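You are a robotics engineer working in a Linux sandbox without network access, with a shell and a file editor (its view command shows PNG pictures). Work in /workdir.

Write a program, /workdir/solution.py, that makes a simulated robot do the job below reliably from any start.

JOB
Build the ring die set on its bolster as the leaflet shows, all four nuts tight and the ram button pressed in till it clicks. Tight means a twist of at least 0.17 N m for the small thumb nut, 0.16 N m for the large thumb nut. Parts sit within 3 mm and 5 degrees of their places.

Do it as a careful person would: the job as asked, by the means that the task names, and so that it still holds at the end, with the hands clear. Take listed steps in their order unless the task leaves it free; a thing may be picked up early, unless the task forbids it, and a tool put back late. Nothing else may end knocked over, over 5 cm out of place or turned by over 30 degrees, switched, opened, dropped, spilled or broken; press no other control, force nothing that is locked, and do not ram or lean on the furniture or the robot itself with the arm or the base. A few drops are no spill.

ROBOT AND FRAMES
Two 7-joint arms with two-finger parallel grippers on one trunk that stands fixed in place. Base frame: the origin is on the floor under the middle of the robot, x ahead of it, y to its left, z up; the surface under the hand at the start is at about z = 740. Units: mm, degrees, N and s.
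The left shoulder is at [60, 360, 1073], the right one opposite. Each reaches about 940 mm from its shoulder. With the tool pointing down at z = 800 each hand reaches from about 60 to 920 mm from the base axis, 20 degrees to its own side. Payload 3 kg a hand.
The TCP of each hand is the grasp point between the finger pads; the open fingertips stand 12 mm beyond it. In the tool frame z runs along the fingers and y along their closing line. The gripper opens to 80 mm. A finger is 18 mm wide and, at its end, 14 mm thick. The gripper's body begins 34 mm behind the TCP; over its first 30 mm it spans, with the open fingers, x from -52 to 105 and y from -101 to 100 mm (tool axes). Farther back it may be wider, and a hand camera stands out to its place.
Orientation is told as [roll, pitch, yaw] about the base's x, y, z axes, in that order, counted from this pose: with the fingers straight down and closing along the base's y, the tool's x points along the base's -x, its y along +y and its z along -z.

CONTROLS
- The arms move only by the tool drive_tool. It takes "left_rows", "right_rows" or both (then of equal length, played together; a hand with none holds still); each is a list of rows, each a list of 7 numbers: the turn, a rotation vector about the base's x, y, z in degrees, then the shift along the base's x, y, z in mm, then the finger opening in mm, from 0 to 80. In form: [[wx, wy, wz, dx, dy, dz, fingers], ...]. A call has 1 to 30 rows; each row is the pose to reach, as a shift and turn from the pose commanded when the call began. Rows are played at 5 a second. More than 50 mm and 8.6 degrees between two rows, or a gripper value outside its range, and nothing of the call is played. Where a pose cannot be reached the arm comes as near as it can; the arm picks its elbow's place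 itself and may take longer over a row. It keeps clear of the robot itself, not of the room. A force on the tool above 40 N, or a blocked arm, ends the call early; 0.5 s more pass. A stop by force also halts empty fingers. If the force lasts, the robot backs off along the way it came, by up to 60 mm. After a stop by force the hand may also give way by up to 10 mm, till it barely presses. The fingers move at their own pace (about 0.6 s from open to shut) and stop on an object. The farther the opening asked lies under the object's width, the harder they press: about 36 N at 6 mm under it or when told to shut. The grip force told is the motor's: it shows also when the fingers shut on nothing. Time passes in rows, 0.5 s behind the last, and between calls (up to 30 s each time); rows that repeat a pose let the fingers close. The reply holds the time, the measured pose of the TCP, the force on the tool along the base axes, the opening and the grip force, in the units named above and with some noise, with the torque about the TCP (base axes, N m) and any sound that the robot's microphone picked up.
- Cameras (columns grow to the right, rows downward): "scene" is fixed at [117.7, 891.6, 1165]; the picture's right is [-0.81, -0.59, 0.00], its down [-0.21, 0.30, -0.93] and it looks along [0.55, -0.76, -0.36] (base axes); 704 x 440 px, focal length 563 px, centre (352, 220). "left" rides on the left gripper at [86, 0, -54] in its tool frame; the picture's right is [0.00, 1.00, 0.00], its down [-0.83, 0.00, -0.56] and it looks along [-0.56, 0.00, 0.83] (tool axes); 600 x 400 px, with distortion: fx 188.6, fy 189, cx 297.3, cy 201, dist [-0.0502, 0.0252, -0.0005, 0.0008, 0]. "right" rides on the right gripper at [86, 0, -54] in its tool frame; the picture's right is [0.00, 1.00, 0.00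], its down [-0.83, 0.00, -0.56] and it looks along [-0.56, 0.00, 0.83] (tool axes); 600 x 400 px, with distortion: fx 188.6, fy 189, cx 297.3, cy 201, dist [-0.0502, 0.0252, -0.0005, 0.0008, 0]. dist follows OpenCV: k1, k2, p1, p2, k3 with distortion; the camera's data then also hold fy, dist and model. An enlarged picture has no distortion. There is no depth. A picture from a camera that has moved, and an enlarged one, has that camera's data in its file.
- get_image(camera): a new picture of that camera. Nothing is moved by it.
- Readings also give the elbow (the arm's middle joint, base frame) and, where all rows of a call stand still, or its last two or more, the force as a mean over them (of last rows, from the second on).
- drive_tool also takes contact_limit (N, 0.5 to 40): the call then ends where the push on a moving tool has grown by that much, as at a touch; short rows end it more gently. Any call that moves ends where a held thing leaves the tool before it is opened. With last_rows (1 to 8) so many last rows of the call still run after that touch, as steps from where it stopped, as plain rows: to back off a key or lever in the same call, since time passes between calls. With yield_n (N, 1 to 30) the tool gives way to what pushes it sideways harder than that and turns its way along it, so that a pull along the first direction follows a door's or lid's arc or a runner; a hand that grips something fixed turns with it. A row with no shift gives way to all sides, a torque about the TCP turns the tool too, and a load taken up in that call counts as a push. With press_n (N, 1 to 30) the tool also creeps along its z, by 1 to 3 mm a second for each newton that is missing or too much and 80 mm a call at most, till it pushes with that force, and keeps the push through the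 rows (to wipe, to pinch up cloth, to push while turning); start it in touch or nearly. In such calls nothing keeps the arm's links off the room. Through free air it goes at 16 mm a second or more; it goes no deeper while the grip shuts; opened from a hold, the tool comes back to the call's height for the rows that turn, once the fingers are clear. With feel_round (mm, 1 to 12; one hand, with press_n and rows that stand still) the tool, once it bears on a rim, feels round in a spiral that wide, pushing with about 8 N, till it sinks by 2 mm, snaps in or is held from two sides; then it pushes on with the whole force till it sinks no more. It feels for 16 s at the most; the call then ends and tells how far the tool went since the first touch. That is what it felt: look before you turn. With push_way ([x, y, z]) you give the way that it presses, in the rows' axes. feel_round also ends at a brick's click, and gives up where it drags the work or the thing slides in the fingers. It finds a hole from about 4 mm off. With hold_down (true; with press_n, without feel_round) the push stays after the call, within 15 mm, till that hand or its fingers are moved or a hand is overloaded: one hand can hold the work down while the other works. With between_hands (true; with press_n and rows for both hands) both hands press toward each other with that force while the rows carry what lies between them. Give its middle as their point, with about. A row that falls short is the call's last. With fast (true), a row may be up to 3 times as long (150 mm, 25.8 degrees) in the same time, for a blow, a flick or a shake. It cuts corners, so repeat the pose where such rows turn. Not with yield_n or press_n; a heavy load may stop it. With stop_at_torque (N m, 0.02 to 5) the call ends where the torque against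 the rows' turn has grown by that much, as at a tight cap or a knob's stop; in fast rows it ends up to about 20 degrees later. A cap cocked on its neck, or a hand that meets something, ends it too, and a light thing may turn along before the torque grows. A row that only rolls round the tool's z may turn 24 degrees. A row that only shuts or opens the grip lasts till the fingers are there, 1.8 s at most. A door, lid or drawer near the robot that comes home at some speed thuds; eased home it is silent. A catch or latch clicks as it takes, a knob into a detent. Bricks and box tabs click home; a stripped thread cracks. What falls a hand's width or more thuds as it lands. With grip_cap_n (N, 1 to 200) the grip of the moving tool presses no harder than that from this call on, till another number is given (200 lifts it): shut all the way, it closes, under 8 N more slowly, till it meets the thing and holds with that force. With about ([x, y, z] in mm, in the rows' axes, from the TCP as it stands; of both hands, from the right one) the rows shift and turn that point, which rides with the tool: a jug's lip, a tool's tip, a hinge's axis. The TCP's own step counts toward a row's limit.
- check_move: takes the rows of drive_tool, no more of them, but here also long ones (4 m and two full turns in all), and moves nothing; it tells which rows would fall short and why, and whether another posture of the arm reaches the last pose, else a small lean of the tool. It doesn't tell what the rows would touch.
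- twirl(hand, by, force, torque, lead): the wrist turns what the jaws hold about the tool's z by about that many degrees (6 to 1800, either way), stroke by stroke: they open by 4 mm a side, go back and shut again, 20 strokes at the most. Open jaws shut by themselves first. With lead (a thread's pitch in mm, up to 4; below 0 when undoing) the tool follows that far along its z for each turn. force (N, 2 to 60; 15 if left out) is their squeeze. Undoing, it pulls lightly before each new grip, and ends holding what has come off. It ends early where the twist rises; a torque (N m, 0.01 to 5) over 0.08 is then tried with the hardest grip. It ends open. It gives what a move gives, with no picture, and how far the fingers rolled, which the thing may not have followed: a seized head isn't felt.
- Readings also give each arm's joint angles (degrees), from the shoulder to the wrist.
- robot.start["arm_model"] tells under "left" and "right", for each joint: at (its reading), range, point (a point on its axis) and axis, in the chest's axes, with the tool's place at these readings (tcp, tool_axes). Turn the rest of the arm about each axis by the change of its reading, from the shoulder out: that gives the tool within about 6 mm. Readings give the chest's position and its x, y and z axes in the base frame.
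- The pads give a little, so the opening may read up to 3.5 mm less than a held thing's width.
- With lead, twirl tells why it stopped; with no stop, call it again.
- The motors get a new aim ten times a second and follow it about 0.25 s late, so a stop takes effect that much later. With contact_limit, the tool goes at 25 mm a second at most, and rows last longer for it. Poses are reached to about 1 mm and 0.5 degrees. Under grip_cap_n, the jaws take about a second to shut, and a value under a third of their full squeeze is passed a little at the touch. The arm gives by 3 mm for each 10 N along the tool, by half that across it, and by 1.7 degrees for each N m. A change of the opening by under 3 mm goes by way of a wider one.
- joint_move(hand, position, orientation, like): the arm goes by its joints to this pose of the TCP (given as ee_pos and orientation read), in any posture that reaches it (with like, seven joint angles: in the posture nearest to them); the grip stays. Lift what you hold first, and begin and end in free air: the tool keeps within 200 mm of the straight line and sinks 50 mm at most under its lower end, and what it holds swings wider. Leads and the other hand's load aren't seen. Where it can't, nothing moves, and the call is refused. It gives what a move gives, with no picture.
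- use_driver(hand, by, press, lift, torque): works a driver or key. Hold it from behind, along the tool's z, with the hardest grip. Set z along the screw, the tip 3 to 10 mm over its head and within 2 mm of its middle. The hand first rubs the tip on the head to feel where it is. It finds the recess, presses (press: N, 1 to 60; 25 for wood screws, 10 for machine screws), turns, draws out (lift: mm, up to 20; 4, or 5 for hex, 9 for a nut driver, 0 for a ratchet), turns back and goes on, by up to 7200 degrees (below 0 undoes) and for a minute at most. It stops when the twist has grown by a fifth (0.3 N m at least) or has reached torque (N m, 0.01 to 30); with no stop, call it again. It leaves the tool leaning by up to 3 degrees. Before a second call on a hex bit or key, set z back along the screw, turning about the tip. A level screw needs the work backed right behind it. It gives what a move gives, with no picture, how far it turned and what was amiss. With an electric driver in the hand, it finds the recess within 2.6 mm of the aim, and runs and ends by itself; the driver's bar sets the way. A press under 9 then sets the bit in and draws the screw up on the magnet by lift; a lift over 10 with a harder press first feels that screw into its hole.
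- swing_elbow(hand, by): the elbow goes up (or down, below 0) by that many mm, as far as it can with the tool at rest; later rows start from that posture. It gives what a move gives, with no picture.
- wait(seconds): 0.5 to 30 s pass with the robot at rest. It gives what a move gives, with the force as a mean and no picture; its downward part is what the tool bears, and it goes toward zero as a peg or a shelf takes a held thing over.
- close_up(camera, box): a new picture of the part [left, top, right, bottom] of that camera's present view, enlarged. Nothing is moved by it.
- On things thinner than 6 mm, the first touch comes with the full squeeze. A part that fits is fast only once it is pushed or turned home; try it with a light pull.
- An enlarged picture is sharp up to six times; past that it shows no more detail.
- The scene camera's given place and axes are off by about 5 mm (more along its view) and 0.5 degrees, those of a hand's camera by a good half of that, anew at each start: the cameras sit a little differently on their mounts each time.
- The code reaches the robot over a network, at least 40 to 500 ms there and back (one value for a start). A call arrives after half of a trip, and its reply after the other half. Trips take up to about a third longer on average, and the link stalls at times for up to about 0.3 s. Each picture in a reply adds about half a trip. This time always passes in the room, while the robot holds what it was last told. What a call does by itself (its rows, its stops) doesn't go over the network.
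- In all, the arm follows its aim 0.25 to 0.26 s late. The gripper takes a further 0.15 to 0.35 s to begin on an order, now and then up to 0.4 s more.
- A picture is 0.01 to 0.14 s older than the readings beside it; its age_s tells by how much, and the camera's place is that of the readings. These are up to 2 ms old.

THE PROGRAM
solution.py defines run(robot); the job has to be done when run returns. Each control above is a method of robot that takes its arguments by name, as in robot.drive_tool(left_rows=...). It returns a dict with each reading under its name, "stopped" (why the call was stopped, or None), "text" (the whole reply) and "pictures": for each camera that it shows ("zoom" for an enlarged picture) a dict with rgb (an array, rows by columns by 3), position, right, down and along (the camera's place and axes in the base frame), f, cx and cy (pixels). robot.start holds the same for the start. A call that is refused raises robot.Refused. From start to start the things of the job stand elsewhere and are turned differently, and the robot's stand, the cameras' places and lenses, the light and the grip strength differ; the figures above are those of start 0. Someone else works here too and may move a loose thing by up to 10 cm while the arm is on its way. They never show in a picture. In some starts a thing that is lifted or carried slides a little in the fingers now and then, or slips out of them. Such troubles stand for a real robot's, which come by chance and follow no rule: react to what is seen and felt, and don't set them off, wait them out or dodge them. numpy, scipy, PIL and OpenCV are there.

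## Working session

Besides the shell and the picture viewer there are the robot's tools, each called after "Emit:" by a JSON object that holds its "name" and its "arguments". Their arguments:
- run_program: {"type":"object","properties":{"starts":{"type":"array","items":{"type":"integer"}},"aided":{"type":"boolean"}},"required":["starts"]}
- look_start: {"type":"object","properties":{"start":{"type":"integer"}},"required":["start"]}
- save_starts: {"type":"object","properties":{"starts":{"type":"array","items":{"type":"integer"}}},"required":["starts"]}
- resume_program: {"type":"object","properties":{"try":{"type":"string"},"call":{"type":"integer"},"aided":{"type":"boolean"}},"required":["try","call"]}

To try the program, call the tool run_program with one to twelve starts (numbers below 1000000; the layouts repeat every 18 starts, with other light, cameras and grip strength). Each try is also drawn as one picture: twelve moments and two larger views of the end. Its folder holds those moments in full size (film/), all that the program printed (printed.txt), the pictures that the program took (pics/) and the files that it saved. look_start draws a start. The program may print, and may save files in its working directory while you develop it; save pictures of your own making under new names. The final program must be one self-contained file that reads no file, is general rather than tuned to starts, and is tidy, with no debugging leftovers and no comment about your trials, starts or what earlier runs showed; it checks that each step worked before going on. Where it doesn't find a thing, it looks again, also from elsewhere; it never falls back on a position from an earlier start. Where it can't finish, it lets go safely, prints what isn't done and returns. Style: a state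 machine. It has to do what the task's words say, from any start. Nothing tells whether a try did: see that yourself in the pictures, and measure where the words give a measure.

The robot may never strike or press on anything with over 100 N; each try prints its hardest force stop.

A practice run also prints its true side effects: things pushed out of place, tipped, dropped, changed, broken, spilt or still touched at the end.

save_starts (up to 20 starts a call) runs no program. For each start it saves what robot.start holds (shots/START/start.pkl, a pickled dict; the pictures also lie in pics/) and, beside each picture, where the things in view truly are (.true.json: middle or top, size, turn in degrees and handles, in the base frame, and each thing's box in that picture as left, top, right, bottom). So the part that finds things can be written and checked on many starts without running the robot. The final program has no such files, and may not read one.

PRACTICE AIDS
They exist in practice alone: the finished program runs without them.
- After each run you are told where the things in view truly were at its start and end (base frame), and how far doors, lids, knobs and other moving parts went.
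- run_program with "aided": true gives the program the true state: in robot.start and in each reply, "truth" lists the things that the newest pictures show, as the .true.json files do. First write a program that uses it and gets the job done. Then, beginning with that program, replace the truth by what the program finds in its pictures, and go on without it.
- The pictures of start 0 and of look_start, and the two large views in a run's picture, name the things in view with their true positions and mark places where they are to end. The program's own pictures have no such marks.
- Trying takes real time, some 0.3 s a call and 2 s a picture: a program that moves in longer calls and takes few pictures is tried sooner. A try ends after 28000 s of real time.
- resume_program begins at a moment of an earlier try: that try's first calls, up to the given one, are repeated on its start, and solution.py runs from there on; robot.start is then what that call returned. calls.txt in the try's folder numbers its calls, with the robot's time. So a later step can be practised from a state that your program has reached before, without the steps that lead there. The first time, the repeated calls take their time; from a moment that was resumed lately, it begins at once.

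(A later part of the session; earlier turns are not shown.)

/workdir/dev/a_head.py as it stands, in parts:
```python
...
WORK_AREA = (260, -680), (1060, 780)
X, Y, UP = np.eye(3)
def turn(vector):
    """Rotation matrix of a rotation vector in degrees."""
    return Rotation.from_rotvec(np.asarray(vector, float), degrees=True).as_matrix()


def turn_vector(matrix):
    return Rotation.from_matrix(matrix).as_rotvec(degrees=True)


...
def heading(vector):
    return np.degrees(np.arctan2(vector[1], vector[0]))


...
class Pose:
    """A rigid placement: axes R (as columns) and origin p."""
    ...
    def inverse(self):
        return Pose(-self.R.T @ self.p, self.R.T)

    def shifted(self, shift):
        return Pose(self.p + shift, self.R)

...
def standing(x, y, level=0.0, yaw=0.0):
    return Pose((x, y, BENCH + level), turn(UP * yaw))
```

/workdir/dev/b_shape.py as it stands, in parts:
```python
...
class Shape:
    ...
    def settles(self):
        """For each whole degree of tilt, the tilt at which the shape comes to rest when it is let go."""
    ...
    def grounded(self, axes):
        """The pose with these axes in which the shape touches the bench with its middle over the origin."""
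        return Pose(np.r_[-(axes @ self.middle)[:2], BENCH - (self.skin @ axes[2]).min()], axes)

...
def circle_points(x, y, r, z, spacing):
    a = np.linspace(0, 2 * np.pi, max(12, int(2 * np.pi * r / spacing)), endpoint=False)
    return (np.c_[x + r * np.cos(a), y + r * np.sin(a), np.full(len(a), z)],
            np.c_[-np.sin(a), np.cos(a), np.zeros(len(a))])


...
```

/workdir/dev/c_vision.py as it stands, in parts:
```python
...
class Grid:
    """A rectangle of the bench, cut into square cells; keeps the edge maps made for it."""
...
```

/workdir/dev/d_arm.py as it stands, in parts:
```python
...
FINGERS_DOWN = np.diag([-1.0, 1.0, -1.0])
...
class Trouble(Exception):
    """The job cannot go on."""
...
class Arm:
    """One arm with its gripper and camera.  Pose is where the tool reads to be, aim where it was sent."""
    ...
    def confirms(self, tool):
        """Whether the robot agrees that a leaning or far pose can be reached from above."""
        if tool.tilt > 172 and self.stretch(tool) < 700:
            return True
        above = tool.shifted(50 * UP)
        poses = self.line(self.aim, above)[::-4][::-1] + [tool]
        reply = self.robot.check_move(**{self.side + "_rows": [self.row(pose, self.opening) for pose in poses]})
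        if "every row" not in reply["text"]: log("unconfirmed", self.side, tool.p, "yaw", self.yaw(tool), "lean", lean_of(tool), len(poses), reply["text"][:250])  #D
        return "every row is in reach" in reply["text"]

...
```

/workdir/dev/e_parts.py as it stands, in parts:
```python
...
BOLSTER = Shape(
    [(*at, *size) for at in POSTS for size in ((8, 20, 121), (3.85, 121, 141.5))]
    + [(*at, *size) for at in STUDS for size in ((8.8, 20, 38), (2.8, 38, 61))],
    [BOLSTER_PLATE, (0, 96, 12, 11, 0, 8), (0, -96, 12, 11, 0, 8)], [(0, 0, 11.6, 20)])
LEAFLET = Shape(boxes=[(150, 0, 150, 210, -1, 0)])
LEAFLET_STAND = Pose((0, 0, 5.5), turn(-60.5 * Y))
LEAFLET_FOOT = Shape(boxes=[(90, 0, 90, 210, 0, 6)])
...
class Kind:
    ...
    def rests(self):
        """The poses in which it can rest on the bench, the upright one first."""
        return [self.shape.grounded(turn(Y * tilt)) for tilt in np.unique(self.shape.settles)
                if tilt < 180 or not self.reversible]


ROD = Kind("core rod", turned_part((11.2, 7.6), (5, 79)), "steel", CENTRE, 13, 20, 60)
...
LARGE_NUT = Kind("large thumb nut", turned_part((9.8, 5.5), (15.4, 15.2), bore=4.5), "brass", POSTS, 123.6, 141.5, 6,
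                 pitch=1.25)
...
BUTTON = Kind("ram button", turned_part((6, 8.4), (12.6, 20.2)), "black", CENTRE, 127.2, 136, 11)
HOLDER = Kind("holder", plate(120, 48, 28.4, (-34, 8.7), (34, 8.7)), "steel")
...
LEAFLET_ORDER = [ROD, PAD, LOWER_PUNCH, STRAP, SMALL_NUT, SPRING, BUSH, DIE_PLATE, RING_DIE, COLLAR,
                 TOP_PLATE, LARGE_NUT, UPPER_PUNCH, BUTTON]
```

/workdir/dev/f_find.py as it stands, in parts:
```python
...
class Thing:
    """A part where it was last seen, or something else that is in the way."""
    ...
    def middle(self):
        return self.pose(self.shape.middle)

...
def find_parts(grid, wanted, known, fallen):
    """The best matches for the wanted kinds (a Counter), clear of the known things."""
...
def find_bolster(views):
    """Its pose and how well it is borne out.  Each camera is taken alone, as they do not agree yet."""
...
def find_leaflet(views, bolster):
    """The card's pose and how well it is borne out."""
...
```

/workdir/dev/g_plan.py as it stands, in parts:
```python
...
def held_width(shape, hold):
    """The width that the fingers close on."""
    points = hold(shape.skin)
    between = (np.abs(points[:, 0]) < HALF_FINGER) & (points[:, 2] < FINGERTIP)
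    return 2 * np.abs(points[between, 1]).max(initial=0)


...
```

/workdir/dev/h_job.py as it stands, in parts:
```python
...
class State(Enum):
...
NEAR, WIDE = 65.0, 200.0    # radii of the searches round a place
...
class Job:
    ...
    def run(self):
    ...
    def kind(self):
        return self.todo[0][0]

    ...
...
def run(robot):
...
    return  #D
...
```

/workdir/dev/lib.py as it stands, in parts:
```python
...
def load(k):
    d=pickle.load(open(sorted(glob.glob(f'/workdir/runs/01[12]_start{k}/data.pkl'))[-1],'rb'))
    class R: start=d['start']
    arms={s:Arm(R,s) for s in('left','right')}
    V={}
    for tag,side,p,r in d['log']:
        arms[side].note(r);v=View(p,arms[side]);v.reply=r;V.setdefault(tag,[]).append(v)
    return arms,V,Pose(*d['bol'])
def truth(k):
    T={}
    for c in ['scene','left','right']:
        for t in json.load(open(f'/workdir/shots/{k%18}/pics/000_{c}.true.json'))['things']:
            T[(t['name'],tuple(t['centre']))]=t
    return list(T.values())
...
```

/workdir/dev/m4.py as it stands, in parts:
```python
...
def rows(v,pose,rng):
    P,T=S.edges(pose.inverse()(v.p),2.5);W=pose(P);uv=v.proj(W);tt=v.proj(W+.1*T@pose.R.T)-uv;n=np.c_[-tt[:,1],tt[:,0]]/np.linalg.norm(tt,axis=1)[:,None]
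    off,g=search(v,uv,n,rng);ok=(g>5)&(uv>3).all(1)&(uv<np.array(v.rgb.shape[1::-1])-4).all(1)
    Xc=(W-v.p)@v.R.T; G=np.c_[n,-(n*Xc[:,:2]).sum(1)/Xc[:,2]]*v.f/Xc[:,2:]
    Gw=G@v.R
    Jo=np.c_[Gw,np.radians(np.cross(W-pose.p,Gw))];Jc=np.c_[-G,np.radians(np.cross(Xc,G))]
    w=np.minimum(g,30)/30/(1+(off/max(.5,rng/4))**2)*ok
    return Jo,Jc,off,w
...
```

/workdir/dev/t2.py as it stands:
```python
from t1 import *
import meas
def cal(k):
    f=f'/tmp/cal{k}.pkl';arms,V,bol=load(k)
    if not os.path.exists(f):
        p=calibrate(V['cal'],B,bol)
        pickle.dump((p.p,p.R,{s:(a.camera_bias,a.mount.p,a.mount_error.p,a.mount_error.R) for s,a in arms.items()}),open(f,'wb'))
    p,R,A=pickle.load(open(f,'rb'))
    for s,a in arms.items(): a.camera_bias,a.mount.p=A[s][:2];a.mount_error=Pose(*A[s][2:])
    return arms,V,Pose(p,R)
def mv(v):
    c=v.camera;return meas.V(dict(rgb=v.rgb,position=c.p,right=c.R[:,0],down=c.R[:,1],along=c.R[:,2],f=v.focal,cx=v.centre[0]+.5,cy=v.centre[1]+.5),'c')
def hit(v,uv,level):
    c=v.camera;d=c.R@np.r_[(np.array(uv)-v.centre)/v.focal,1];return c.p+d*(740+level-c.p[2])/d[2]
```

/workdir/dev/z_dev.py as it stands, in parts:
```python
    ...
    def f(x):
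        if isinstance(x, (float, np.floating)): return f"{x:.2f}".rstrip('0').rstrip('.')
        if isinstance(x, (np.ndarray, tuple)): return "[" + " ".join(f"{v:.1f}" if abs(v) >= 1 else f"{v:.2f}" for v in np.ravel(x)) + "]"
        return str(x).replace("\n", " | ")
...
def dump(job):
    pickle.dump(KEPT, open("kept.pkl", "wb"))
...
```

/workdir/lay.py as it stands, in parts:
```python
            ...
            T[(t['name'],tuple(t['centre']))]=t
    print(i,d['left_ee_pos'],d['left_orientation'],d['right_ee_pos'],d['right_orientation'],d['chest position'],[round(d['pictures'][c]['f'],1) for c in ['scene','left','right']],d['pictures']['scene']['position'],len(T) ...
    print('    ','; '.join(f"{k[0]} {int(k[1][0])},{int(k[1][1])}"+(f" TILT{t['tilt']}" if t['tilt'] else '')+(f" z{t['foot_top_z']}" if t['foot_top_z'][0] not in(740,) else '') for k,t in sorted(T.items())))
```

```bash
        log("SLIP", self.kind.name, self.arm.pose.p, self.arm.pose.level)  #D
        self.hold = None
        self.search_round(self.arm.pose.p)
        return State.CHECK if np.linalg.norm((self.arm.pose.p - self.seat.p)[:2]) < 50 else State.CHOOSE

    # ---- what is where

    @property
    def kind(self):
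        return self.todo[0][0]

    @property
    def seat(self):
        kind, at = self.todo[0]
        return self.bolster @ Pose((*at, kind.level), turn(UP * kind.yaw))

    def things(self, but=None):
        return [thing for thing in self.fixtures + self.built + self.loose if thing is not but]

    def lacking(self):
        return Counter([HOLDER] + [kind for kind, _ in self.todo]) - Counter(thing.kind for thing in self.loose)

    def search_round(self, place):
        self.searches = [(np.r_[place[:2], BENCH + 10], radius) for radius in (NEAR, WIDE)]

    def lose_sight_of(self, part):
        self.loose.remove(part)
        self.search_round(part.middle)
        return State.CHOOSE

    # ---- moving and looking

    def move(self, arm, goal, opening=None):
        """Takes a tool to the goal, with the other arm out of the way."""
        for other in self.arms:
            if other is not arm and np.linalg.norm(other.aim.p - other.home.p) > 20:
                self.travel(other, other.home)
        self.travel(arm, goal, opening)

    def travel(self, arm, goal, opening=None):
        """Goes by a clear way; if something stops the hand, once more by a higher one."""
        held = self.hold is not None and arm is self.arm
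        load = self.hold(self.kind.shape.skin) if held else np.zeros((0, 3))
        for lowest in (62, 200):
            goals = plan_route(arm, goal, max(arm.gap, opening or 0), self.things(), load, lowest)
            if goals and not arm.go(*goals, opening=opening, step=18 if held else 45):
                if np.linalg.norm(arm.pose.p - goal.p) > 4: log("SHORT", arm.pose.p - goal.p, arm.reply["text"][:300])  #D
                return
            log("TRAVEL", goals and arm.reply["text"][:400])  #D
        raise Trouble(f"no clear way for the {arm.side} hand")

    def survey_views(self):
        """Pictures of the whole bench, each time from a different direction."""
        yaw = (0, 30, -30)[self.surveys % 3]
        self.surveys += 1
        views = []
        for arm in self.arms:
            for x, lean, order in ((440, 0, 1), (590, 0, -1), (760, 6, 1)):
                for y in (500, 300, 100)[::order]:
                    tool = tool_pose((x, y * arm.sign, BENCH + SURVEY_LEVEL), yaw, -lean * Y)
                    if arm.reaches(tool):
                        self.move(arm, tool, WIDE_OPEN)
                        views.append(arm.picture(SURVEY_BOX))
        return views

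    def bolster_views(self, arm):
        middle = self.bolster((0, 0, 50))
        views = []
        for distance, yaw, lean in ((330, 0, 0), (250, 65, 0), (300, 35, 20), (300, -35, 20), (250, -65, 0)):
            tools = (arm.facing(middle, distance, arm.bearing(middle) + yaw, lean + more) for more in (0, 10, 20))
            if tool := next(filter(arm.reaches, tools), None):
                self.move(arm, tool)
                views.append(arm.look(self.bolster(BOLSTER.surface(30))))
        return views

    def view_of(self, points, distance, earlier):
        """A picture of the points from a direction unlike those of the earlier views, or None."""
        middle, things, choices = points.mean(0), self.things(), []
        for arm, far, lean, yaw in itertools.product(self.arms, (0, 70), (0, 15, 30, 45), range(0, 360, 20)):
            tool = arm.facing(middle, distance + far, yaw, lean)
            if arm.reaches(tool):
                eye = tool(arm.mount.p)
                alike = sum(max(0, 45 - angle_between(eye - middle, view.camera.p - middle)) for view in earlier)
                hidden = sum(thing.hides(eye, middle[None])[0] for thing in things if thing.tall)
                cost = 0.15 * lean + far / 15 + 4 * (arm is not self.arm) + 0.4 * alike + 20 * hidden
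                choices += within_reach(arm, [tool], WIDE_OPEN, cost=cost, rise=0)
        if not (choice := best(choices, things)):
            return None
        self.arm = choice.arm
        self.move(self.arm, choice.tool, WIDE_OPEN)
        return self.arm.look(points)

    def seen_in_hand(self, expected):
        """The held part's pose in the tool's frame as the camera sees it, or None."""
        points = (self.arm.pose @ expected)(self.kind.shape.skin)
        view = self.arm.look(np.vstack([points + 6 * UP, points - 12 * UP]))
        keep("in hand", self, view)  #D
        seen, support = fit([view], self.kind.shape, view.tool @ expected, IN_FINGERS, reaches=(4, 3, 2, 1, 0.7, 0.7))
        log("in hand", support, (view.tool.inverse() @ seen).p - expected.p)  #D
        return view.tool.inverse() @ seen if support > SEEN else None

    # ---- planning

    def release_pose(self, hold):
        """Where the part is let go: in its seat, or as low as the palm can come down over the pin."""
        lowest = self.kind.entry + 3.5 - PALM - hold.inverse().p[2] if self.kind.shape.cylinders else 0
        return self.seat.shifted(UP * max(0.0, lowest - self.kind.level))

    def best_setting(self, arm, hold):
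        """The reach that brings the part, held as given, to where it is let go, or None."""
        shape, place = self.kind.shape, self.release_pose(hold)
        tools = spun(place @ hold.inverse(), place.p, 180 if shape.boxes else 5)
        return best(within_reach(arm, tools, held_width(shape, hold) + 6, hold, rise=self.rise_over(place)),
                    self.things())

    def rise_over(self, place):
        return self.kind.entry + 10 - place.level

    def placers(self):
        """The arms that can bring the part to its seat, with what each costs more than the best."""
        seated = Thing(self.kind.shape, self.seat, self.kind)
        hold = upright_grasp(seated).inverse() @ seated.pose
        costs = {arm: setting.cost + 2 * (arm is not self.arm)
                 for arm in self.arms if (setting := self.best_setting(arm, hold))}
        if not costs:
            raise Trouble(f"the seat of the {self.kind.name} cannot be reached")
        return {arm: cost - min(costs.values()) for arm, cost in costs.items()}

    def best_pick(self, reaches):
        """The best of the reaches for the part; those like one that has missed it come last."""
        def missed(tool):
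            return sum(np.linalg.norm(tool.p - other.p) < 15 and np.linalg.norm(turn_vector(tool.R @ other.R.T)) < 20
                       for other in self.missed)

        return best((replace(reach, cost=reach.cost + 20 * missed(reach.tool)) for reach in reaches),
                    self.things(but=self.part))

    def plan_pick(self):
        """Chooses a grasp that serves for the seat or, failing that, one to stand the part elsewhere."""
        part = self.part
        self.pick = self.best_pick(grasps(self.placers(), part, upright_grasp(part))) if part.pose.tilt < 1 else None
        self.direct = self.pick is not None
        if not self.direct or self.pick.cost > DETOUR:
            other = self.best_pick(moving_grasps(self.arms, part))
            if other and (not self.direct or other.cost + DETOUR < self.pick.cost):
                self.pick, self.direct = other, False
        if not self.pick:
            raise Trouble(f"the {self.kind.name} cannot be gripped where it is")
        self.arm = self.pick.arm

    def free_spot(self):
        """The reach that puts the held part down where there is room to take it up again."""
        arm, shape, things, placers = self.arm, self.kind.shape, self.things(), self.placers()
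        _, tool, rest = righting(self.kind, self.hold)
        spots = np.array(list(itertools.product(*(np.arange(*span, 20) for span in self.free_area.T), [BENCH + 5])))
        free = np.min([thing.distance(spots) for thing in things], 0) - shape.radius
        stretch = np.linalg.norm((spots - arm.shoulder)[:, :2], axis=1)
        costs = (np.linalg.norm(spots - arm.aim.p, axis=1) / 40 + np.abs(stretch - 500) / 40
                 - np.minimum(free, 100) / 4)
        for spot in [spots[n] * (1, 1, 0) for n in np.argsort(costs) if free[n] > 5]:
            standing_there = Thing(shape, standing(*spot[:2]), self.kind)
            if not rest and not any(grasps(placers, standing_there, upright_grasp(standing_there))):
                continue
            tools = spun(tool.shifted(spot), spot, 15)
            choice = best(within_reach(arm, tools, held_width(shape, self.hold) + 10, self.hold), things, tries=6)
            if choice:
                return choice
        raise Trouble(f"no free spot for the {self.kind.name}")

    # ---- states: finding

    def survey_state(self):
        views = self.survey_views()
        self.bolster, support = find_bolster(views)
        if support < 0.3:
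            if self.surveys == MOST_SURVEYS:
                raise Trouble("the bolster is not to be seen")
            return State.SURVEY
        self.fixtures = [Thing(BOLSTER, self.bolster)]
        close = self.bolster_views(self.right)
        self.move(self.left, tool_pose(self.bolster((-150, 0, SURVEY_LEVEL)), 0, -30 * Y))
        ahead = self.left.picture((75, 0, 525, 300))
        close += self.bolster_views(self.left)
        self.arm = self.left
        self.bolster = calibrate(close, BOLSTER, self.bolster)
        self.fixtures = [Thing(BOLSTER, self.bolster)]
        leaflet, support = find_leaflet(views + [ahead], self.bolster)
        if support > SEEN:
            self.fixtures += [Thing(LEAFLET, leaflet), Thing(LEAFLET_FOOT, leaflet @ LEAFLET_STAND.inverse())]
        self.loose = find_parts(Grid(views, *WORK_AREA, 1.6), self.lacking(), self.fixtures, fallen=False)
        log("bolster", self.bolster.p, "leaflet", leaflet.p, support, "found", len(self.loose), min(t.score for t in self.loose))  #D
        places = np.array([thing.pose.p[:2] for thing in self.fixtures[:1] + self.loose])
        self.free_area = np.array([places.min(0), places.max(0)])
        return State.CHOOSE

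    def choose_state(self):
        if not self.todo:
            return State.FINISH
        candidates = [thing for thing in self.loose if thing.kind is self.kind]
        if not candidates or (self.searches and self.lacking()):
            return State.SEARCH
        self.searches = []
        self.part = min(candidates, key=lambda thing: np.linalg.norm(thing.pose.p - self.seat.p))
        log("==", self.kind.name, self.part.pose.p[:2], "tilt", self.part.pose.tilt, "t", self.arm.reply["time"])  #D
        return State.LOCATE

    def search_state(self):
        """What a wide search turns up only counts once a near one has borne it out."""
        if self.searches:
            place, radius = self.searches.pop(0)
            rim, views = circle_points(*place[:2], radius, place[2], 20)[0], []
            for _ in range(2 if radius == NEAR else 3):
                views += filter(None, [self.view_of(rim, 90 + 1.2 * radius, views)])
            if not views:
                return State.CHOOSE
            grid = Grid(views, place[:2] - radius - 30, place[:2] + radius + 30, 0.8 if radius == NEAR else 1.4)
            for view in views: keep("search", self, view)  #D
        elif self.surveys < MOST_SURVEYS:
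            place, radius = self.bolster.p, np.inf
            grid = Grid(self.survey_views(), *WORK_AREA, 1.6)
        else:
            raise Trouble(f"the {self.kind.name} is not to be seen")
        for thing in [thing for thing in self.loose if np.linalg.norm(thing.middle - place) < radius]:
            if has_gone(grid.views, thing, self.things(but=thing)):
                log("GONE", thing.kind.name, thing.pose.p)  #D
                self.loose.remove(thing)
        wanted = self.lacking()
        if radius == NEAR:
            found = [thing for thing in find_parts(grid, wanted, self.things(), fallen=True) if thing.score > SURE]
            self.loose += [replace(thing, views=grid.views) for thing in found]
        else:
            found = find_parts(grid, wanted + wanted, self.things(), fallen=True)
            self.searches[:0] = [(thing.middle, NEAR) for thing in found]
        log("SEARCH", place[:2], radius, len(grid.views), [k.name for k in wanted], *[x for t in found for x in (t.kind.name, t.middle, t.pose.tilt, t.score)])  #D
        return State.CHOOSE

    # ---- states: taking

    def locate_state(self):
        self.plan_pick()
        arm, part, pick = self.arm, self.part, self.pick
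        self.move(arm, pick.tool.shifted(HOVER * UP), pick.opening + 30)
        around = circle_points(*part.middle[:2], part.shape.radius + 25, part.middle[2], 10)[0]
        view = arm.look(np.vstack([around, part.pose(part.shape.skin) + 10 * UP]))
        keep("hover", self, view)  #D
        others = self.things(but=part)
        seen = rate([view], part, others)
        log("hover", arm.side, "direct", self.direct, "cost", pick.cost, "yaw", arm.yaw(pick.tool), "lean", 180 - pick.tool.tilt, "score", seen.score, seen.pose.p - part.pose.p, "room", room(arm, pick.tool, pick.opening, others))  #D
        if seen.score < SEEN:
            return self.lose_sight_of(part)
        if part.views and not part.kind.reversible:
            part.views = [*part.views, view]
            other_way = rate(part.views, seen.reversed(), others)
            if other_way.score > rate(part.views, seen, others).score + 0.03:
                log("REVERSED", other_way.score)  #D
                part.pose = other_way.pose
                return State.LOCATE
        pick.tool = seen.pose @ part.pose.inverse() @ pick.tool
        part.pose = seen.pose
        return State.GRASP

    def grip(self):
        """Comes down on the part as planned and shuts the fingers.  Tells whether they hold it."""
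        arm, pick = self.arm, self.pick
        arm.go(pick.tool.shifted(32 * UP), opening=pick.opening, step=25)
        stopped = arm.go(pick.tool, step=5, contact_limit=6)
        if stopped: log("GRIP STOP", arm.reply["text"][:300])  #D
        if not stopped and np.linalg.norm(arm.pose.p - pick.tool.p) < 4:
            arm.set_fingers(SHUT)
            log("gripped", arm.gap, held_width(self.kind.shape, pick.hold), "F", arm.force, "miss", arm.pose.p - pick.tool.p)  #D
            if abs(arm.gap - held_width(self.kind.shape, pick.hold) + 0.8) < 3:
                # The fingers centre the part on their closing line, so only the other misses stay.
                miss = pick.tool.inverse() @ arm.pose
                self.hold = Pose(miss.p * (1, 0, 1), turn(turn_vector(miss.R) * Y)).inverse() @ pick.hold
                self.hold_seen = self.seen_in_hand(self.hold)
                return True
            arm.set_fingers(pick.opening)
        self.missed.append(pick.tool)
        arm.rise(HOVER)
        return False

    def grasp_state(self):
        if not self.grip():
            return self.lose_sight_of(self.part)
        self.loose.remove(self.part)
        self.arm.sounds.clear()
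        if self.arm.rise(25, step=8): log("LIFT STOP", self.arm.reply["text"][:300])  #D
        return State.CARRY if self.direct else State.SET_DOWN

    def follow_slide(self):
        """Sees whether the part has slid in the fingers since it was gripped.  Tells whether it has."""
        if self.arm.gap < held_width(self.kind.shape, self.hold) / 2:
            raise Slipped
        seen = self.hold_seen and self.seen_in_hand(self.hold_seen)
        if not seen:
            return False
        slide, middle = seen @ self.hold_seen.inverse(), self.hold(self.kind.shape.middle)
        swing = turn_vector(slide.R)[1]
        log("slide", slide(middle) - middle, turn_vector(slide.R))  #D
        if np.linalg.norm(slide(middle) - middle) < 0.8 and abs(swing) < 2:
            return False
        log("SLID", slide(middle) - middle, swing)  #D
        self.hold = self.hold.turned(swing * Y, middle).shifted((slide(middle) - middle) * (1, 0, 1))
        self.hold_seen = seen
        return True

    def put_down(self):
        """Stands the held part on a free spot.  Returns where."""
        arm, spot = self.arm, self.free_spot()
        log("spot", spot.tool.p, "yaw", arm.yaw(spot.tool), "lean", 180 - spot.tool.tilt, "tilt", (spot.tool @ self.hold).tilt, "cost", spot.cost)  #D
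        self.move(arm, spot.tool.shifted(25 * UP))
        stopped = arm.go(spot.tool.shifted(-2 * UP), step=4, contact_limit=4)
        log("put down", stopped and stopped[:40], arm.pose.p - spot.tool.p, arm.force)  #D
        place = (arm.pose @ self.hold)(self.kind.shape.middle)
        self.hold = None
        arm.drive([arm.aim] * 6, spot.opening)
        arm.rise(HOVER, step=10)
        return place

    def set_down_state(self):
        self.search_round(self.put_down())
        return State.CHOOSE

    # ---- states: building

    def carry_state(self):
        arm = self.arm
        for _ in range(3):
            self.pick = self.best_setting(arm, self.hold)
            if not self.pick:
                return State.SET_DOWN
            self.move(arm, self.pick.tool.shifted(UP * self.rise_over(self.pick.tool @ self.hold)))
            log("carried", arm.gap, "yaw", arm.yaw(self.pick.tool), "room", room(arm, self.pick.tool, self.pick.opening, self.things()))  #D
            if not self.follow_slide():
                return State.INSERT
        return State.SET_DOWN

    def insert_state(self):
        arm, kind, tool = self.arm, self.kind, self.pick.tool
        level = (tool @ self.hold).level
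        goal = tool.shifted(-3 * UP * (level < kind.level + 0.5))
        low_enough = kind.entry - 3 if kind.pitch or kind is BUTTON else level + 1.8
        for _ in range(4):
            stopped = arm.drive(arm.route(goal, step=4), contact_limit=8)
            log("lowered", stopped and stopped[:20], "off", (arm.pose @ self.hold).p - (tool @ self.hold).p, "level", (arm.pose @ self.hold).level, "F", arm.force)  #D
            if (arm.pose @ self.hold).level < low_enough:
                return State.TIGHTEN if kind.pitch else State.RELEASE
            arm.press(9, feel_round=3)
            log("felt", arm.reply["stopped"], "off", (arm.pose @ self.hold).p - (tool @ self.hold).p, "F", arm.force)  #D
            if np.linalg.norm((arm.pose.p - goal.p)[:2]) < 4:
                goal = goal.shifted((arm.pose.p - goal.p) * (1, 1, 0))
        log("STUCK")  #D
        arm.rise(self.rise_over(arm.pose @ self.hold), step=5)
        return State.CARRY

    def free_arc(self, on_nut):
        """The range of yaw, round the present one, that the hand can sweep on the nut."""
        arm, now = self.arm, self.arm.yaw(self.arm.aim)

        def clear(yaw):
            tools = [on_nut(yaw, level) for level in (self.kind.level, self.kind.entry - 3)]
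            return abs(arm.wrist_turn(tools[0])) < 130 and all(
                min(room(arm, tool, self.pick.opening, self.things())) > 0.5 for tool in tools)

        low, high = (now + way * len(list(itertools.takewhile(clear, now + way * np.arange(1, 136))))
                     for way in (-1, 1))
        low = max(low, min(now - 67, high - 135))
        return low, min(high, low + 135)

    def tighten_state(self):
        """Runs the nut down in light strokes; as soon as it is due or resists, tries it with the hardest grip."""
        arm, kind = self.arm, self.kind
        level, width = (arm.pose @ self.hold).level, held_width(kind.shape, self.hold)
        light, loose = width - 2.5, width + 5.5
        self.hold = None

        def on_nut(yaw, at_level):
            return grasp_pose(Thing(kind.shape, standing(*self.seat.p[:2], max(at_level, kind.level)), kind), yaw)

        low, high = self.free_arc(on_nut)
        log("arc", low, high, "from", level)  #D
        if high - low < 15:
            raise Trouble(f"no room to turn the {kind.name}")
        strokes = max(1, round(130 / (high - low)))
        while not self.fastened and level > kind.level - 5:
            here, back, forth = (on_nut(yaw, level) for yaw in (arm.yaw(arm.aim), high, low))
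            stopped = arm.drive([arm.aim, here] + ([back, back, forth, forth] * strokes)[:-1],
                                [loose, loose] + ([loose, light, light, loose] * strokes)[:-1], stop_at_torque=0.3)
            level -= strokes * (high - low) / 360 * kind.pitch
            log("strokes", level, "twist", arm.twist, "F", arm.force, arm.gap, stopped and stopped[:90], "t", arm.reply["time"])  #D
            if stopped or arm.twist > 0.09 or level < kind.level - 0.5:
                yaws = np.arange(high - 3, max(low + 3, high - 30), -1.5)
                self.fastened = self.holds_twist([on_nut(yaw, level) for yaw in yaws], loose)
        return State.RELEASE

    def holds_twist(self, tools, loose):
        """Turns the nut through the tool poses, step by step, till it stands a tight twist.  Tells whether it does."""
        arm = self.arm
        arm.drive([arm.aim, tools[0], tools[0], tools[0]], [loose, loose, loose, SHUT])
        seen = []  #D
        for tool in tools[1:]:
            arm.drive([tool] * 2)
            seen.append(arm.twist)  #D
            if arm.twist > TIGHT:
                arm.drive([arm.aim] * 3)
                seen.append(arm.twist)  #D
                if arm.twist > TIGHT:
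                    print(f"The {self.kind.name} stands a twist of {arm.twist:.2f} N m.")
                    log("TIGHT", np.array(seen), arm.force)  #D
                    return True
        log("not tight", np.array(seen), arm.force)  #D
        return False

    def release_state(self):
        arm = self.arm
        self.hold = None
        arm.set_fingers(self.pick.opening)
        if arm.rise(max(35, self.kind.entry + 20 - arm.aim.level)): log("RISE STOP", arm.reply["text"][:300])  #D
        arm.drive([arm.aim] * 2, self.pick.opening + 24)
        return State.CHECK

    def check_state(self):
        kind, seat = self.kind, self.seat
        skin = seat(kind.shape.skin)
        points = np.vstack([skin - 6 * UP, skin + UP * (kind.entry + 4 - kind.level)])
        views = [self.arm.look(points)]
        seen = find_on_pin(views, kind, seat, self.things())
        while (seen.score < SURE or seen.pose.level > kind.level + 2.2) and len(views) < 3 and (
                view := self.view_of(points, 190, views)):
            log("CHECK AGAIN", seen.score, seen.pose.p - seat.p)  #D
            views.append(view)
            seen = find_on_pin(views, kind, seat, self.things())
            if kind is BUTTON and seen.score > SURE:
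                break
        for view in views: keep("placed", self, view)  #D
        log("placed", seen.score, seen.pose.p - seat.p, self.arm.sounds)  #D
        if seen.score < SEEN:
            self.fastened = False
            self.searches = self.searches or [(np.r_[seat.p[:2], BENCH + 10], WIDE)]
            return State.CHOOSE
        self.part, self.searches = seen, []
        if kind is BUTTON and not any("click" in arm.sounds for arm in self.arms):
            return State.PRESS
        if seen.pose.level > kind.level + 2.2 or (kind.pitch and not self.fastened):
            return State.RETAKE
        if any("crack" in arm.sounds for arm in self.arms):
            raise Trouble(f"the {kind.name} has cracked")
        self.built.append(Thing(kind.shape, seat, kind))
        del self.todo[0]
        self.fastened, self.missed, self.tries, self.surveys = False, [], 0, 0
        return State.CHOOSE

    def retake_state(self):
        log("RETAKE", self.part.pose.level)  #D
        self.pick = self.best_pick(grasps(self.placers(), self.part, upright_grasp(self.part)))
        if not self.pick or self.pick.tool.level + PALM < self.kind.entry + 2:
            raise Trouble(f"the {self.kind.name} hangs above its seat")
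        self.arm, self.fastened = self.pick.arm, False
        self.pick.opening -= 4
        self.move(self.arm, self.pick.tool.shifted(HOVER * UP), self.pick.opening)
        if not self.grip():
            return State.CHECK
        self.pick.tool = self.pick.tool.shifted(self.release_pose(self.hold).p - self.part.pose.p)
        return State.INSERT

    def press_state(self):
        top = self.part.pose(UP * (BUTTON.shape.height + FINGERTIP))
        choice = best((reach for arm in self.arms for reach in within_reach(
            arm, spun(tool_pose(top), top, 15), SHUT, cost=3 * (arm is not self.arm))), self.things())
        if not choice:
            raise Trouble("no room to press the button")
        arm = self.arm = choice.arm
        self.move(arm, choice.tool.shifted(25 * UP))
        arm.set_fingers(SHUT)
        arm.go(choice.tool.shifted(-4 * UP), step=4, contact_limit=4)
        log("touch", arm.pose.p - top, arm.force, arm.reply["stopped"])  #D
        for force in (12, 20, 30):
            if "click" not in arm.sounds:
                arm.press(force, rows=10)
                log("press", force, arm.pose.p - top, arm.force, arm.reply["stopped"], arm.sounds)  #D
        arm.rise(40, step=10)
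        arm.set_fingers(WIDE_OPEN)
        return State.CHECK

    # ---- states: ending

    def give_up_state(self):
        with suppress(Trouble, Slipped, self.robot.Refused):
            if self.hold is not None:
                self.put_down()
        self.hold = None
        with suppress(Slipped, self.robot.Refused):
            self.arm.set_fingers(max(self.arm.gap + 8, self.arm.opening))
        return State.FINISH

    def finish_state(self):
        for arm in (self.arm, *self.arms):
            with suppress(Trouble, Slipped, self.robot.Refused):
                self.travel(arm, arm.home)
        names = ", ".join(kind.name for kind, _ in self.todo)
        print(f"Not done: {names}." if self.todo else "The ring die set is built.")
        log("END", names, self.arm.reply["time"])  #D
        return State.DONE


def run(robot):
    job = Job(robot)  #D
    try: job.run()  #D
    finally: dump(job)  #D
    return  #D
    Job(robot).run()
E
python3 - <<'E'
s=open('d_arm.py').read()
s=s.replace("SHUT = 0.0\n","SHUT = 0.0\nSURVEY_LEVEL = 326.0\n")
open('d_arm.py','w').write(s)

s=open('c_vision.py').read()
s=s.replace("""        self.reported, self.reading = camera_pose(picture), arm.pose
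""","""        self.reported, self.reading = camera_pose(picture), arm.pose
        self.fingers = Thing(finger_shape(arm.gap), self.tool)
""")
s=s.replace("""        for screen in screens:
            usable &=""","""        for screen in (view.fingers, *screens):
            usable &=""")
open('c_vision.py','w').write(s)

s=open('e_parts.py').read()
s=s.replace("    travel: float = 0.0         # from where it first bears to its seat\n","")
s=s.replace("""
                 pitch=1.0, travel=5.5)""","""
                 pitch=1.0)""").replace("pitch=1.25, travel=7)","pitch=1.25)").replace(", 11, travel=4)",", 11)")
open('e_parts.py','w').write(s)

s=open('f_find.py').read()
s=s.replace("SEEN = 0.33\n","# Scores from which a thing counts as seen, and as seen for sure.\nSEEN, SURE = 0.33, 0.45\n")
s=s.replace("""    score: float = 1.0

""","""    score: float = 1.0
    views: list = ()    # from nearby, if it had to be searched for

""")
s=s.replace("""    def distance(self, points):
        return self.shape.distance(self.pose""","""    @property
    def top(self):
        return self.bounds()[1][2] - BENCH

    @property
    def tall(self):
        return self.top > 55

    def distance(self, points):
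        return self.shape.distance(self.pose""")
s=s.replace('''def rate(views, guess, screens):
    """The guessed part as it best fits the views nearby, with a score for its edges and its colour."""
    views = showing(views, guess.middle + 8 * UP, screens)
''','''def screening(things, part):
    """Those of the things that are tall or near enough to hide some of the part."""
    return [thing for thing in things if thing.distance(part.middle[None])[0] < thing.top + part.shape.radius]


def rate(views, guess, others):
    """The guessed part as it best fits the views nearby, with a score for its edges and its colour."""
    screens = screening(others, guess)
    views = showing(views, guess.middle + 8 * UP, screens)
''')
s=s.replace('''def floors(grid, known):''','''def has_gone(views, part, others):
    """Whether the views show the part's place without the part."""
    return bool(showing(views, part.middle, screening(others, part))) and rate(views, part, others).score < 0.25


def find_on_pin(views, kind, seat, others):
    """The part at whatever height it is best seen between its seat and the top of its pin."""
    rises = np.arange(0, kind.entry + 2 - kind.level, 2.5)
    fits = [fit(views, kind.shape, seat.shifted(rise * UP), ON_PIN, others, reaches=(2, 1.5, 1, 0.7)) for rise in rises]
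    pose, support = max(fits, key=lambda result: result[1] + 0.05 * (result[0].level < kind.level + 2))
    return Thing(kind.shape, pose, kind, support)


def floors(grid, known):''')
s=s.replace('''    screens = [thing for thing in known if thing.shape is LEAFLET or thing.bounds()[1][2] > BENCH + 55]
    sightings = [rate(grid.views, guess, screens)''','''    sightings = [rate(grid.views, guess, known)''')
s=s.replace("holders[0].pose @ socket, BUTTON), screens)","holders[0].pose @ socket, BUTTON), known)")
s=s.replace("fit(views, kind.shape, seat.shifted(rise * UP), ON_PIN, others, reaches=(2, 1.5, 1, 0.7)) for rise in rises]","fit(views, kind.shape, seat.shifted(rise * UP), ON_PIN, screens, (2, 1.5, 1, 0.7)) for rise in rises]")
s=s.replace("""    rises = np.arange(0, kind.entry""","""    screens = screening(others, Thing(kind.shape, seat))
    rises = np.arange(0, kind.entry""")
open('f_find.py','w').write(s)

s=open('z_dev.py').read()
s+='''KEYS = set()
def noted(arm, reply):
    new = {k for k in reply if k not in KEYS}
    if new and KEYS and "time" in KEYS and not all(k.startswith(("left", "right")) for k in new): log("KEYS", {k: str(reply[k])[:200] for k in new if k != "pictures"})
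    KEYS.update(new)
    for line in reply.get("text", "").split("\\n"):
        if any(w in line for w in ("click", "thud", "crack", "sound", "hear")): log("SOUND", line)
'''
s=s.replace("kind=job.todo and job.kind.name","kind=job.todo and job.kind.name, loose=[(t.kind.name, P(t.pose)) for t in job.loose], fixtures=[P(t.pose) for t in job.fixtures]")
open('z_dev.py','w').write(s)
s=open('kv.py').read()
s=s.replace("s.gap=d['gap']","s.gap=d['gap'];s.fingers=Thing(finger_shape(s.gap),s._t)").replace("K={q.name:q for q in LEAFLET_ORDER}","K={q.name:q for q in LEAFLET_ORDER+[HOLDER]}")
open('kv.py','w').write(s)
E
cat t1.py; sh build.sh; wc ../solution.py
```

```text
from lib import *
np.set_printoptions(suppress=True,linewidth=200,precision=2)
exec(open('x_collect.py').read().split('def run')[0])
if __name__=='__main__':
  C={}
  for k in range(11):
      arms,V,bol=load(k);t=time.time()
      p=calibrate(V['cal'],B,bol);t=time.time()-t
      print(k,p.p,round(heading(p.R[:,0]),2),round(t,1),end=' ')
      for s,a in arms.items():
        cal=[v for v in V['cal'] if v.arm is a]
        F=[fit([v],B,p,[3,3,3,0,0,0],reaches=(1.5,1,.7)) for v in cal];D=np.array([f[0].p-p.p for f in F])
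        print(s[0],a.mount.p,a.mount_error.p,'rms',np.sqrt((D**2).mean(0)),np.mean([f[1] for f in F]).round(2),end=' ')
      print()
 1675  9644 80682 ../solution.py
```

```bash
cd /workdir/dev; cat > t4.py <<'E'
from t2 import *
for k in map(int,sys.argv[1:]):
    arms,V,bol=load(k);t=time.time()
    b,s=find_bolster(V['survey']);print(k,b.p.round(),round(s,2),round(time.time()-t,1),end=' ')
    if np.linalg.norm(b.p-bol.p)>20: print();continue
    if os.path.exists(f'/tmp/cal{k}.pkl'): os.remove(f'/tmp/cal{k}.pkl')
    arms,V,bol=cal(k);t=time.time()
    old=pickle.load(open(f'layout{k}.pkl','rb'));print('dcal',bol.p-old['bol'][0],end=' ')
    l,s=find_leaflet(V['survey']+V['leaflet'],bol);print('leaflet',(l.p-old['leaflet'][0]).round(),round(s,2),round(time.time()-t,1),end=' ')
    known=[Thing(BOLSTER,bol),Thing(LEAFLET,l),Thing(LEAFLET_FOOT,l@LEAFLET_STAND.inverse())];t=time.time()
    wanted=Counter([HOLDER]+[q for q in LEAFLET_ORDER for _ in q.seats])
    F=find_parts(Grid(V["survey"],*WORK_AREA,1.6),wanted,known,False);print(len(F),round(time.time()-t,1))
    for t in truth(k):
        if not any(f.kind.name==t['name'] and np.linalg.norm(f.pose.p[:2]-t['centre'][:2])<3 for f in F): print('  MISSED',t['name'],t['centre'])
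    print('   ',[(f.kind.name,f.pose.p[:2].round().tolist(),round(float(f.score),2)) for f in F if f.score<.45])
    pickle.dump(dict(bol=(bol.p,bol.R),leaflet=(l.p,l.R),parts=[(f.kind.name,f.pose.p,f.pose.R) for f in F]),open(f'lay{k}.pkl','wb'))
E
cat > t6.py <<'E'
# dry run of the state machine with a perfect fake robot and no vision
import lib
from lib import *
np.set_printoptions(suppress=True,linewidth=200,precision=1)
class Refused(Exception): pass
class Fake:
    Refused=Refused
    def __init__(s,k):
        s.start=pickle.load(open(f'../shots/{k}/start.pkl','rb'));s.r={k:v for k,v in s.start.items() if k!='pictures'};s.rows=0;s.calls=0
        s.P={a:Pose(s.r[a+'_ee_pos'],Rotation.from_euler('xyz',s.r[a+'_orientation'],degrees=True).as_matrix()@FINGERS_DOWN) for a in('left','right')}
    def check_move(s,**k): return dict(text='every row is in reach')
    def drive_tool(s,left_rows=None,right_rows=None,**o):
        a='left' if left_rows else 'right';rows=left_rows or right_rows;assert 1<=len(rows)<=30;P0=last=s.P[a];s.rows+=len(rows);s.calls+=1
        for r in rows:
            P=Pose(P0.p+r[3:6],turn(r[:3])@P0.R);sw=turn_vector(P.R@last.R.T);d=np.linalg.norm(P.p-last.p)
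            assert d<=50 and 0<=r[6]<=80 and (np.linalg.norm(sw)<=8.6 or np.linalg.norm(sw)<=24 and d<.1 and np.linalg.norm(np.cross(sw,P.axis))<.1),(sw,d);last=P
        j=s.job;stopped=None
        if 'contact_limit' in o and j.hold is not None and j.direct and j.kind.pitch: P=P.shifted(UP*(j.kind.level+5.5-(P@j.hold).level))
        s.P[a]=P;s.r[a+'_ee_pos']=P.p;s.r[a+'_orientation']=Rotation.from_matrix(P.R@FINGERS_DOWN).as_euler('xyz',degrees=True)
        g=rows[-1][6];s.r[a+'_finger_gap']=g if g>0 or not j.pick or j.pick.hold is None else held_width(j.kind.shape,j.pick.hold)-.8
        s.r[a+'_moment']=[0,0,.3*(g==0)];s.r['time']+=len(rows)*.2+.7;s.r['stopped']=stopped;s.r['text']='click' if 'press_n' in o else ''
        return dict(s.r)
class DV:
    def __init__(s,a): s.camera=a.pose@a.mount
Arm.look=lambda a,p:DV(a)
lib.rate=lambda v,g,o:replace(g,score=.8)
lib.find_on_pin=lambda v,k,s,o:Thing(k.shape,s,k,.8)
lib.keep=lambda *a:None
VERB=os.environ.get('V')
def log(*a):
    if VERB: print(*[np.round(x,1) if isinstance(x,(np.ndarray,float,tuple)) else x for x in a])
    elif a[0]=='hover' and (not a[3] or a[5]>12): print(f'[{J[0].kind.name} {a[1][0]} direct {a[3]} cost {a[5]:.0f} lean {a[9]:.0f} room {a[-1][0]:.0f},{a[-1][1]:.0f}]',end=' ')
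    elif a[0]=='spot': print(f'[spot {a[1][:2].round()} lean {a[5]:.0f} tilt {a[7]:.0f}]',end=' ')
    elif a[0] in('TRAVEL','TROUBLE'): print('!!!',J[0].kind.name,a,end=' ')
    elif a[0]=='arc' and (a[2]-a[1]<24 or J[0].kind is LARGE_NUT and a[2]-a[1]<130): print('arc',round(a[2]-a[1]),end=' ')
lib.log=log;lib.print=lambda *a:None;J=[None]
class Dry(Job):
    def seen_in_hand(s,e): return e
    def put_down(s):
        hold=s.hold;arm=s.arm;d=arm.drive;box=[]
        def spy(poses,openings=None,**k):
            if len(poses)==6 and openings is not None: box.append(arm.pose@hold)
            return d(poses,openings,**k)
        arm.drive=spy;place=Job.put_down(s);del arm.drive;P=box[0];sh=s.kind.shape;t=sh.settles[round(P.tilt)]
        yaw=heading(P.R[:,0]) if sh.boxes else heading(P.axis)
        s.next=Thing(sh,Pose((*place[:2],0),turn(UP*yaw))@sh.grounded(turn(Y*t)),s.kind);return place
    def search_state(s):
        if getattr(s,'next',None) is None: raise Trouble('lacking')
        s.view_of(circle_points(*s.next.middle[:2],NEAR,750,20)[0],170,[]);s.loose.append(s.next);s.next=None;return State.CHOOSE
    def survey_state(s): return State.CHOOSE
def setup(k):
    R=Fake(k);L=pickle.load(open(f'lay{k}.pkl','rb'));job=J[0]=R.job=Dry(R)
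    job.bolster=Pose(*L['bol']);leaflet=Pose(*L['leaflet'])
    job.fixtures=[Thing(BOLSTER,job.bolster),Thing(LEAFLET,leaflet),Thing(LEAFLET_FOOT,leaflet@LEAFLET_STAND.inverse())]
    K={q.name:q for q in LEAFLET_ORDER+[HOLDER]}
    job.loose=[Thing(K[n].shape,Pose(p,R_),K[n]) for n,p,R_ in L['parts']]
    if k==17 and len(job.loose)<20: job.loose.append(Thing(ROD.shape,standing(959,-308),ROD))
    places=np.array([t.pose.p[:2] for t in job.fixtures[:1]+job.loose]);job.free_area=np.array([places.min(0),places.max(0)])
    return job,R
if __name__=='__main__':
  for k in map(int,sys.argv[1:]):
    job,R=setup(k);t0=time.time();print('L',k,end=' ')
    if os.environ.get('FALL'):
        rng=np.random.default_rng(k)
        for t in job.loose:
            if t.shape.cylinders and t.kind is not BUTTON and rng.random()<.35:
                rest=t.kind.rests[rng.integers(1,len(t.kind.rests))];t.pose=Pose((*t.pose.p[:2],0),turn(UP*rng.uniform(0,360)))@rest
    job.run()
    print('| left',len(job.todo),'calls',R.calls,'t',round(R.r['time']),'cpu',round(time.time()-t0),flush=True)
E
(./r t4.py 0 1 2 3 4 5 6 7 8 > /tmp/o1 2>&1 &  ./r t4.py 9 10 11 12 13 14 15 16 17 > /tmp/o2 2>&1; wait); cat /tmp/o1 /tmp/o2
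```

```text
Still running in the background as job /tmp/bash_jobs.1000/c62ad2d4aad4 (pid 3999).
```

```bash
sleep 120; cat /tmp/o1 /tmp/o2
```

```text
0 [666. 137. 740.] 0.74 8.4 dcal [0. 0. 0.] leaflet [ 0. -0. -0.] 0.98 7.4 20 53.9
    []
1 [614.  84. 740.] 0.6 7.0 dcal [ 0. -0.  0.] leaflet [ 0.  0. -0.] 0.96 7.6 20 55.6
    []
2 [614.  86. 740.] 0.71 8.2 dcal [-0.  0.  0.] leaflet [ 0. -0. -0.] 0.98 8.7 20 55.2
    []
3 [615.  88. 740.] 0.76 7.4 dcal [ 0. -0.  0.] leaflet [ 0.  0. -0.] 0.98 7.9 20 57.8
    []
4 [615.  36. 740.] 0.58 8.2 dcal [ 0. -0.  0.] leaflet [ 0. -0. -0.] 0.95 7.6 20 50.9
    []
5 [611. -13. 740.] 0.7 8.7 dcal [ 0. -0.  0.] leaflet [ 0.  0. -0.] 0.98 7.7 20 47.1
    []
6 [613.  85. 740.] 0.69 7.1 dcal [ 0. -0.  0.] leaflet [-0. -0.  0.] 0.98 7.1 20 47.3
    []
7 [667.  33. 740.] 0.75 8.0 dcal [ 0. -0.  0.] leaflet [ 0.  0. -0.] 0.97 6.3 20 54.8
    []
8 [ 615. -116.  740.] 0.77 7.1 dcal [-0. -0.  0.] leaflet [ 0. -0. -0.] 0.98 6.2 20 50.2
    []
9 [619.  85. 740.] 0.55 9.6 dcal [-0. -0.  0.] leaflet [ 0.  0. -0.] 0.97 7.5 20 50.4
    []
10 [615. 189. 740.] 0.82 7.2 dcal [-0.  0.  0.] leaflet [ 0. -0. -0.] 0.98 8.4 20 55.2
    []
11 [617.  83. 740.] 0.41 8.2 dcal [-0.  0.  0.] leaflet [-0.  0.  0.] 0.97 8.5 20 53.6
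    []
12 [618. 182. 740.] 0.76 8.5 dcal [0. 0. 0.] leaflet [-0.  0.  0.] 0.96 7.7 20 58.4
    []
13 [718. 136. 740.] 0.51 7.9 dcal [ 0. -0.  0.] leaflet [-0.  0.  0.] 0.98 7.4 20 52.0
    []
14 [667. 133. 740.] 0.73 6.7 dcal [0. 0. 0.] leaflet [-0.  0.  0.] 0.98 7.1 20 48.1
    []
15 [617.  32. 740.] 0.57 7.0 dcal [-0. -0.  0.] leaflet [ 0.  0. -0.] 0.98 6.7 20 50.7
    []
16 [661.  84. 740.] 0.6 7.9 dcal [0. 0. 0.] leaflet [-0.  0.  0.] 0.97 6.6 20 55.6
    []
17 [667.  33. 740.] 0.68 6.9 dcal [ 0. -0.  0.] leaflet [ 0. -0. -0.] 0.93 6.9 19 52.7
  MISSED core rod [959.0, -308.0, 779.0]
    []
```

```bash
cd /workdir/dev; (timeout 560 ./r t6.py 0 1 2 3 4 5 6 7 8 > /tmp/o1 2>&1 &  timeout 560 ./r t6.py 9 10 11 12 13 14 15 16 17 > /tmp/o2 2>&1; wait); cat /tmp/o1 /tmp/o2 | cut -c1-900
```

```text
L 0 [guide bush r direct False cost 2 lean 10 room 15,18] [spot [489. -91.] lean 10 tilt 0] | left 0 calls 333 t 926 cpu 72
L 1 [clamp strap l direct True cost 16 lean 0 room 9,6] [guide bush r direct True cost 14 lean 0 room 21,6] [large thumb nut l direct False cost 2 lean 10 room 25,16] [spot [565. 366.] lean 10 tilt 0] | left 0 calls 325 t 894 cpu 79
L 2 [clamp strap l direct False cost 1 lean 0 room 25,17] [spot [401. 174.] lean 0 tilt 0] [guide bush r direct False cost 2 lean 10 room 25,25] [spot [ 841. -366.] lean 10 tilt 0] | left 0 calls 341 t 928 cpu 79
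L 3 [die plate l direct True cost 23 lean 0 room 7,5] | left 0 calls 316 t 881 cpu 82
L 4 [die spring r direct False cost 2 lean 10 room 12,23] [spot [ 522. -180.] lean 10 tilt 0] [stop collar r direct True cost 19 lean 0 room 2,10] [large thumb nut l direct False cost 2 lean 15 room 25,20] [spot [562. 360.] lean 15 tilt 0] | left 0 calls 340 t 935 cpu 101
L 5 !!! clamp strap ('TROUBLE', <State.LOCATE: 4>, Trouble('the clamp strap cannot be gripped where it is')) | left 16 calls 37 t 88 cpu 14
L 6 !!! pressure pad ('TROUBLE', <State.LOCATE: 4>, Trouble('the pressure pad cannot be gripped where it is')) | left 18 calls 16 t 35 cpu 6
L 7 [clamp strap r direct True cost 17 lean 0 room 17,6] [guide bush r direct False cost 5 lean 10 room 8,15] [spot [ 473. -298.] lean 10 tilt 0] [ring die l direct True cost 20 lean 0 room 11,6] [top plate l direct False cost 4 lean 20 room 25,23] [spot [573. 422.] lean 20 tilt 0] | left 0 calls 334 t 918 cpu 82
L 8 [die spring r direct False cost 5 lean 30 room 20,17] [spot [ 860. -400.] lean 30 tilt 0] L 9 [stop collar l direct False cost 4 lean 15 room 9,16] [spot [563. 310.] lean 15 tilt 0] | left 0 calls 331 t 914 cpu 82
L 10 [small thumb nut r direct False cost 0 lean 0 room 25,17] [spot [583. -13.] lean 0 tilt 0] [die spring r direct False cost 2 lean 15 room 25,18] [spot [ 443. -213.] lean 15 tilt 0] [large thumb nut l direct False cost 2 lean 15 room 17,18] [spot [563. 407.] lean 15 tilt 0] | left 0 calls 355 t 974 cpu 87
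L 11 !!! clamp strap ('TROUBLE', <State.LOCATE: 4>, Trouble('the clamp strap cannot be gripped where it is')) | left 16 calls 36 t 85 cpu 13
L 12 [clamp strap l direct False cost 3 lean 15 room 25,17] [spot [711. 401.] lean 15 tilt 0] [guide bush r direct False cost 1 lean 0 room 15,20] [spot [671. -59.] lean 0 tilt 0] [large thumb nut l direct False cost 4 lean 25 room 11,17] [spot [551. 401.] lean 25 tilt 0] | left 0 calls 352 t 965 cpu 87
L 13 [core rod r direct False cost 5 lean 30 room 25,25] [spot [ 581. -158.] lean 30 tilt 0] [die spring r direct False cost 2 lean 15 room 25,25] [spot [ 781. -118.] lean 15 tilt 0] [stop collar l direct False cost 27 lean 20 room 25,5] [spot [521. 162.] lean 20 tilt 0] [upper punch r direct False cost 0 lean 0 room 25,25] [spot [ 561. -238.] lean 0 tilt 0] [ram button r direct False cost 9 lean 0 room 3,25] [spot [ 561. -258.] lean 0 tilt 0] | left 0 calls 374 t 1022 cpu 98
L 14 [core rod r direct False cost 2 lean 15 room 25,25] [spot [ 800. -320.] lean 15 tilt 0] | left 0 calls 329 t 913 cpu 67
L 15 [small thumb nut l direct False cost 1 lean 5 room 13,18] [spot [ 454. -117.] lean 5 tilt 0] [guide bush r direct False cost 2 lean 15 room 25,25] [spot [ 554. -237.] lean 15 tilt 0] [ring die r direct False cost 2 lean 10 room 25,25] [spot [ 594. -217.] lean 10 tilt 0] | left 0 calls 345 t 943 cpu 64
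L 16 [small thumb nut r direct False cost 2 lean 10 room 11,18] [spot [ 570. -113.] lean 10 tilt 0] [large thumb nut l direct False cost 3 lean 5 room 10,15] [spot [570. 287.] lean 5 tilt 0] 
```

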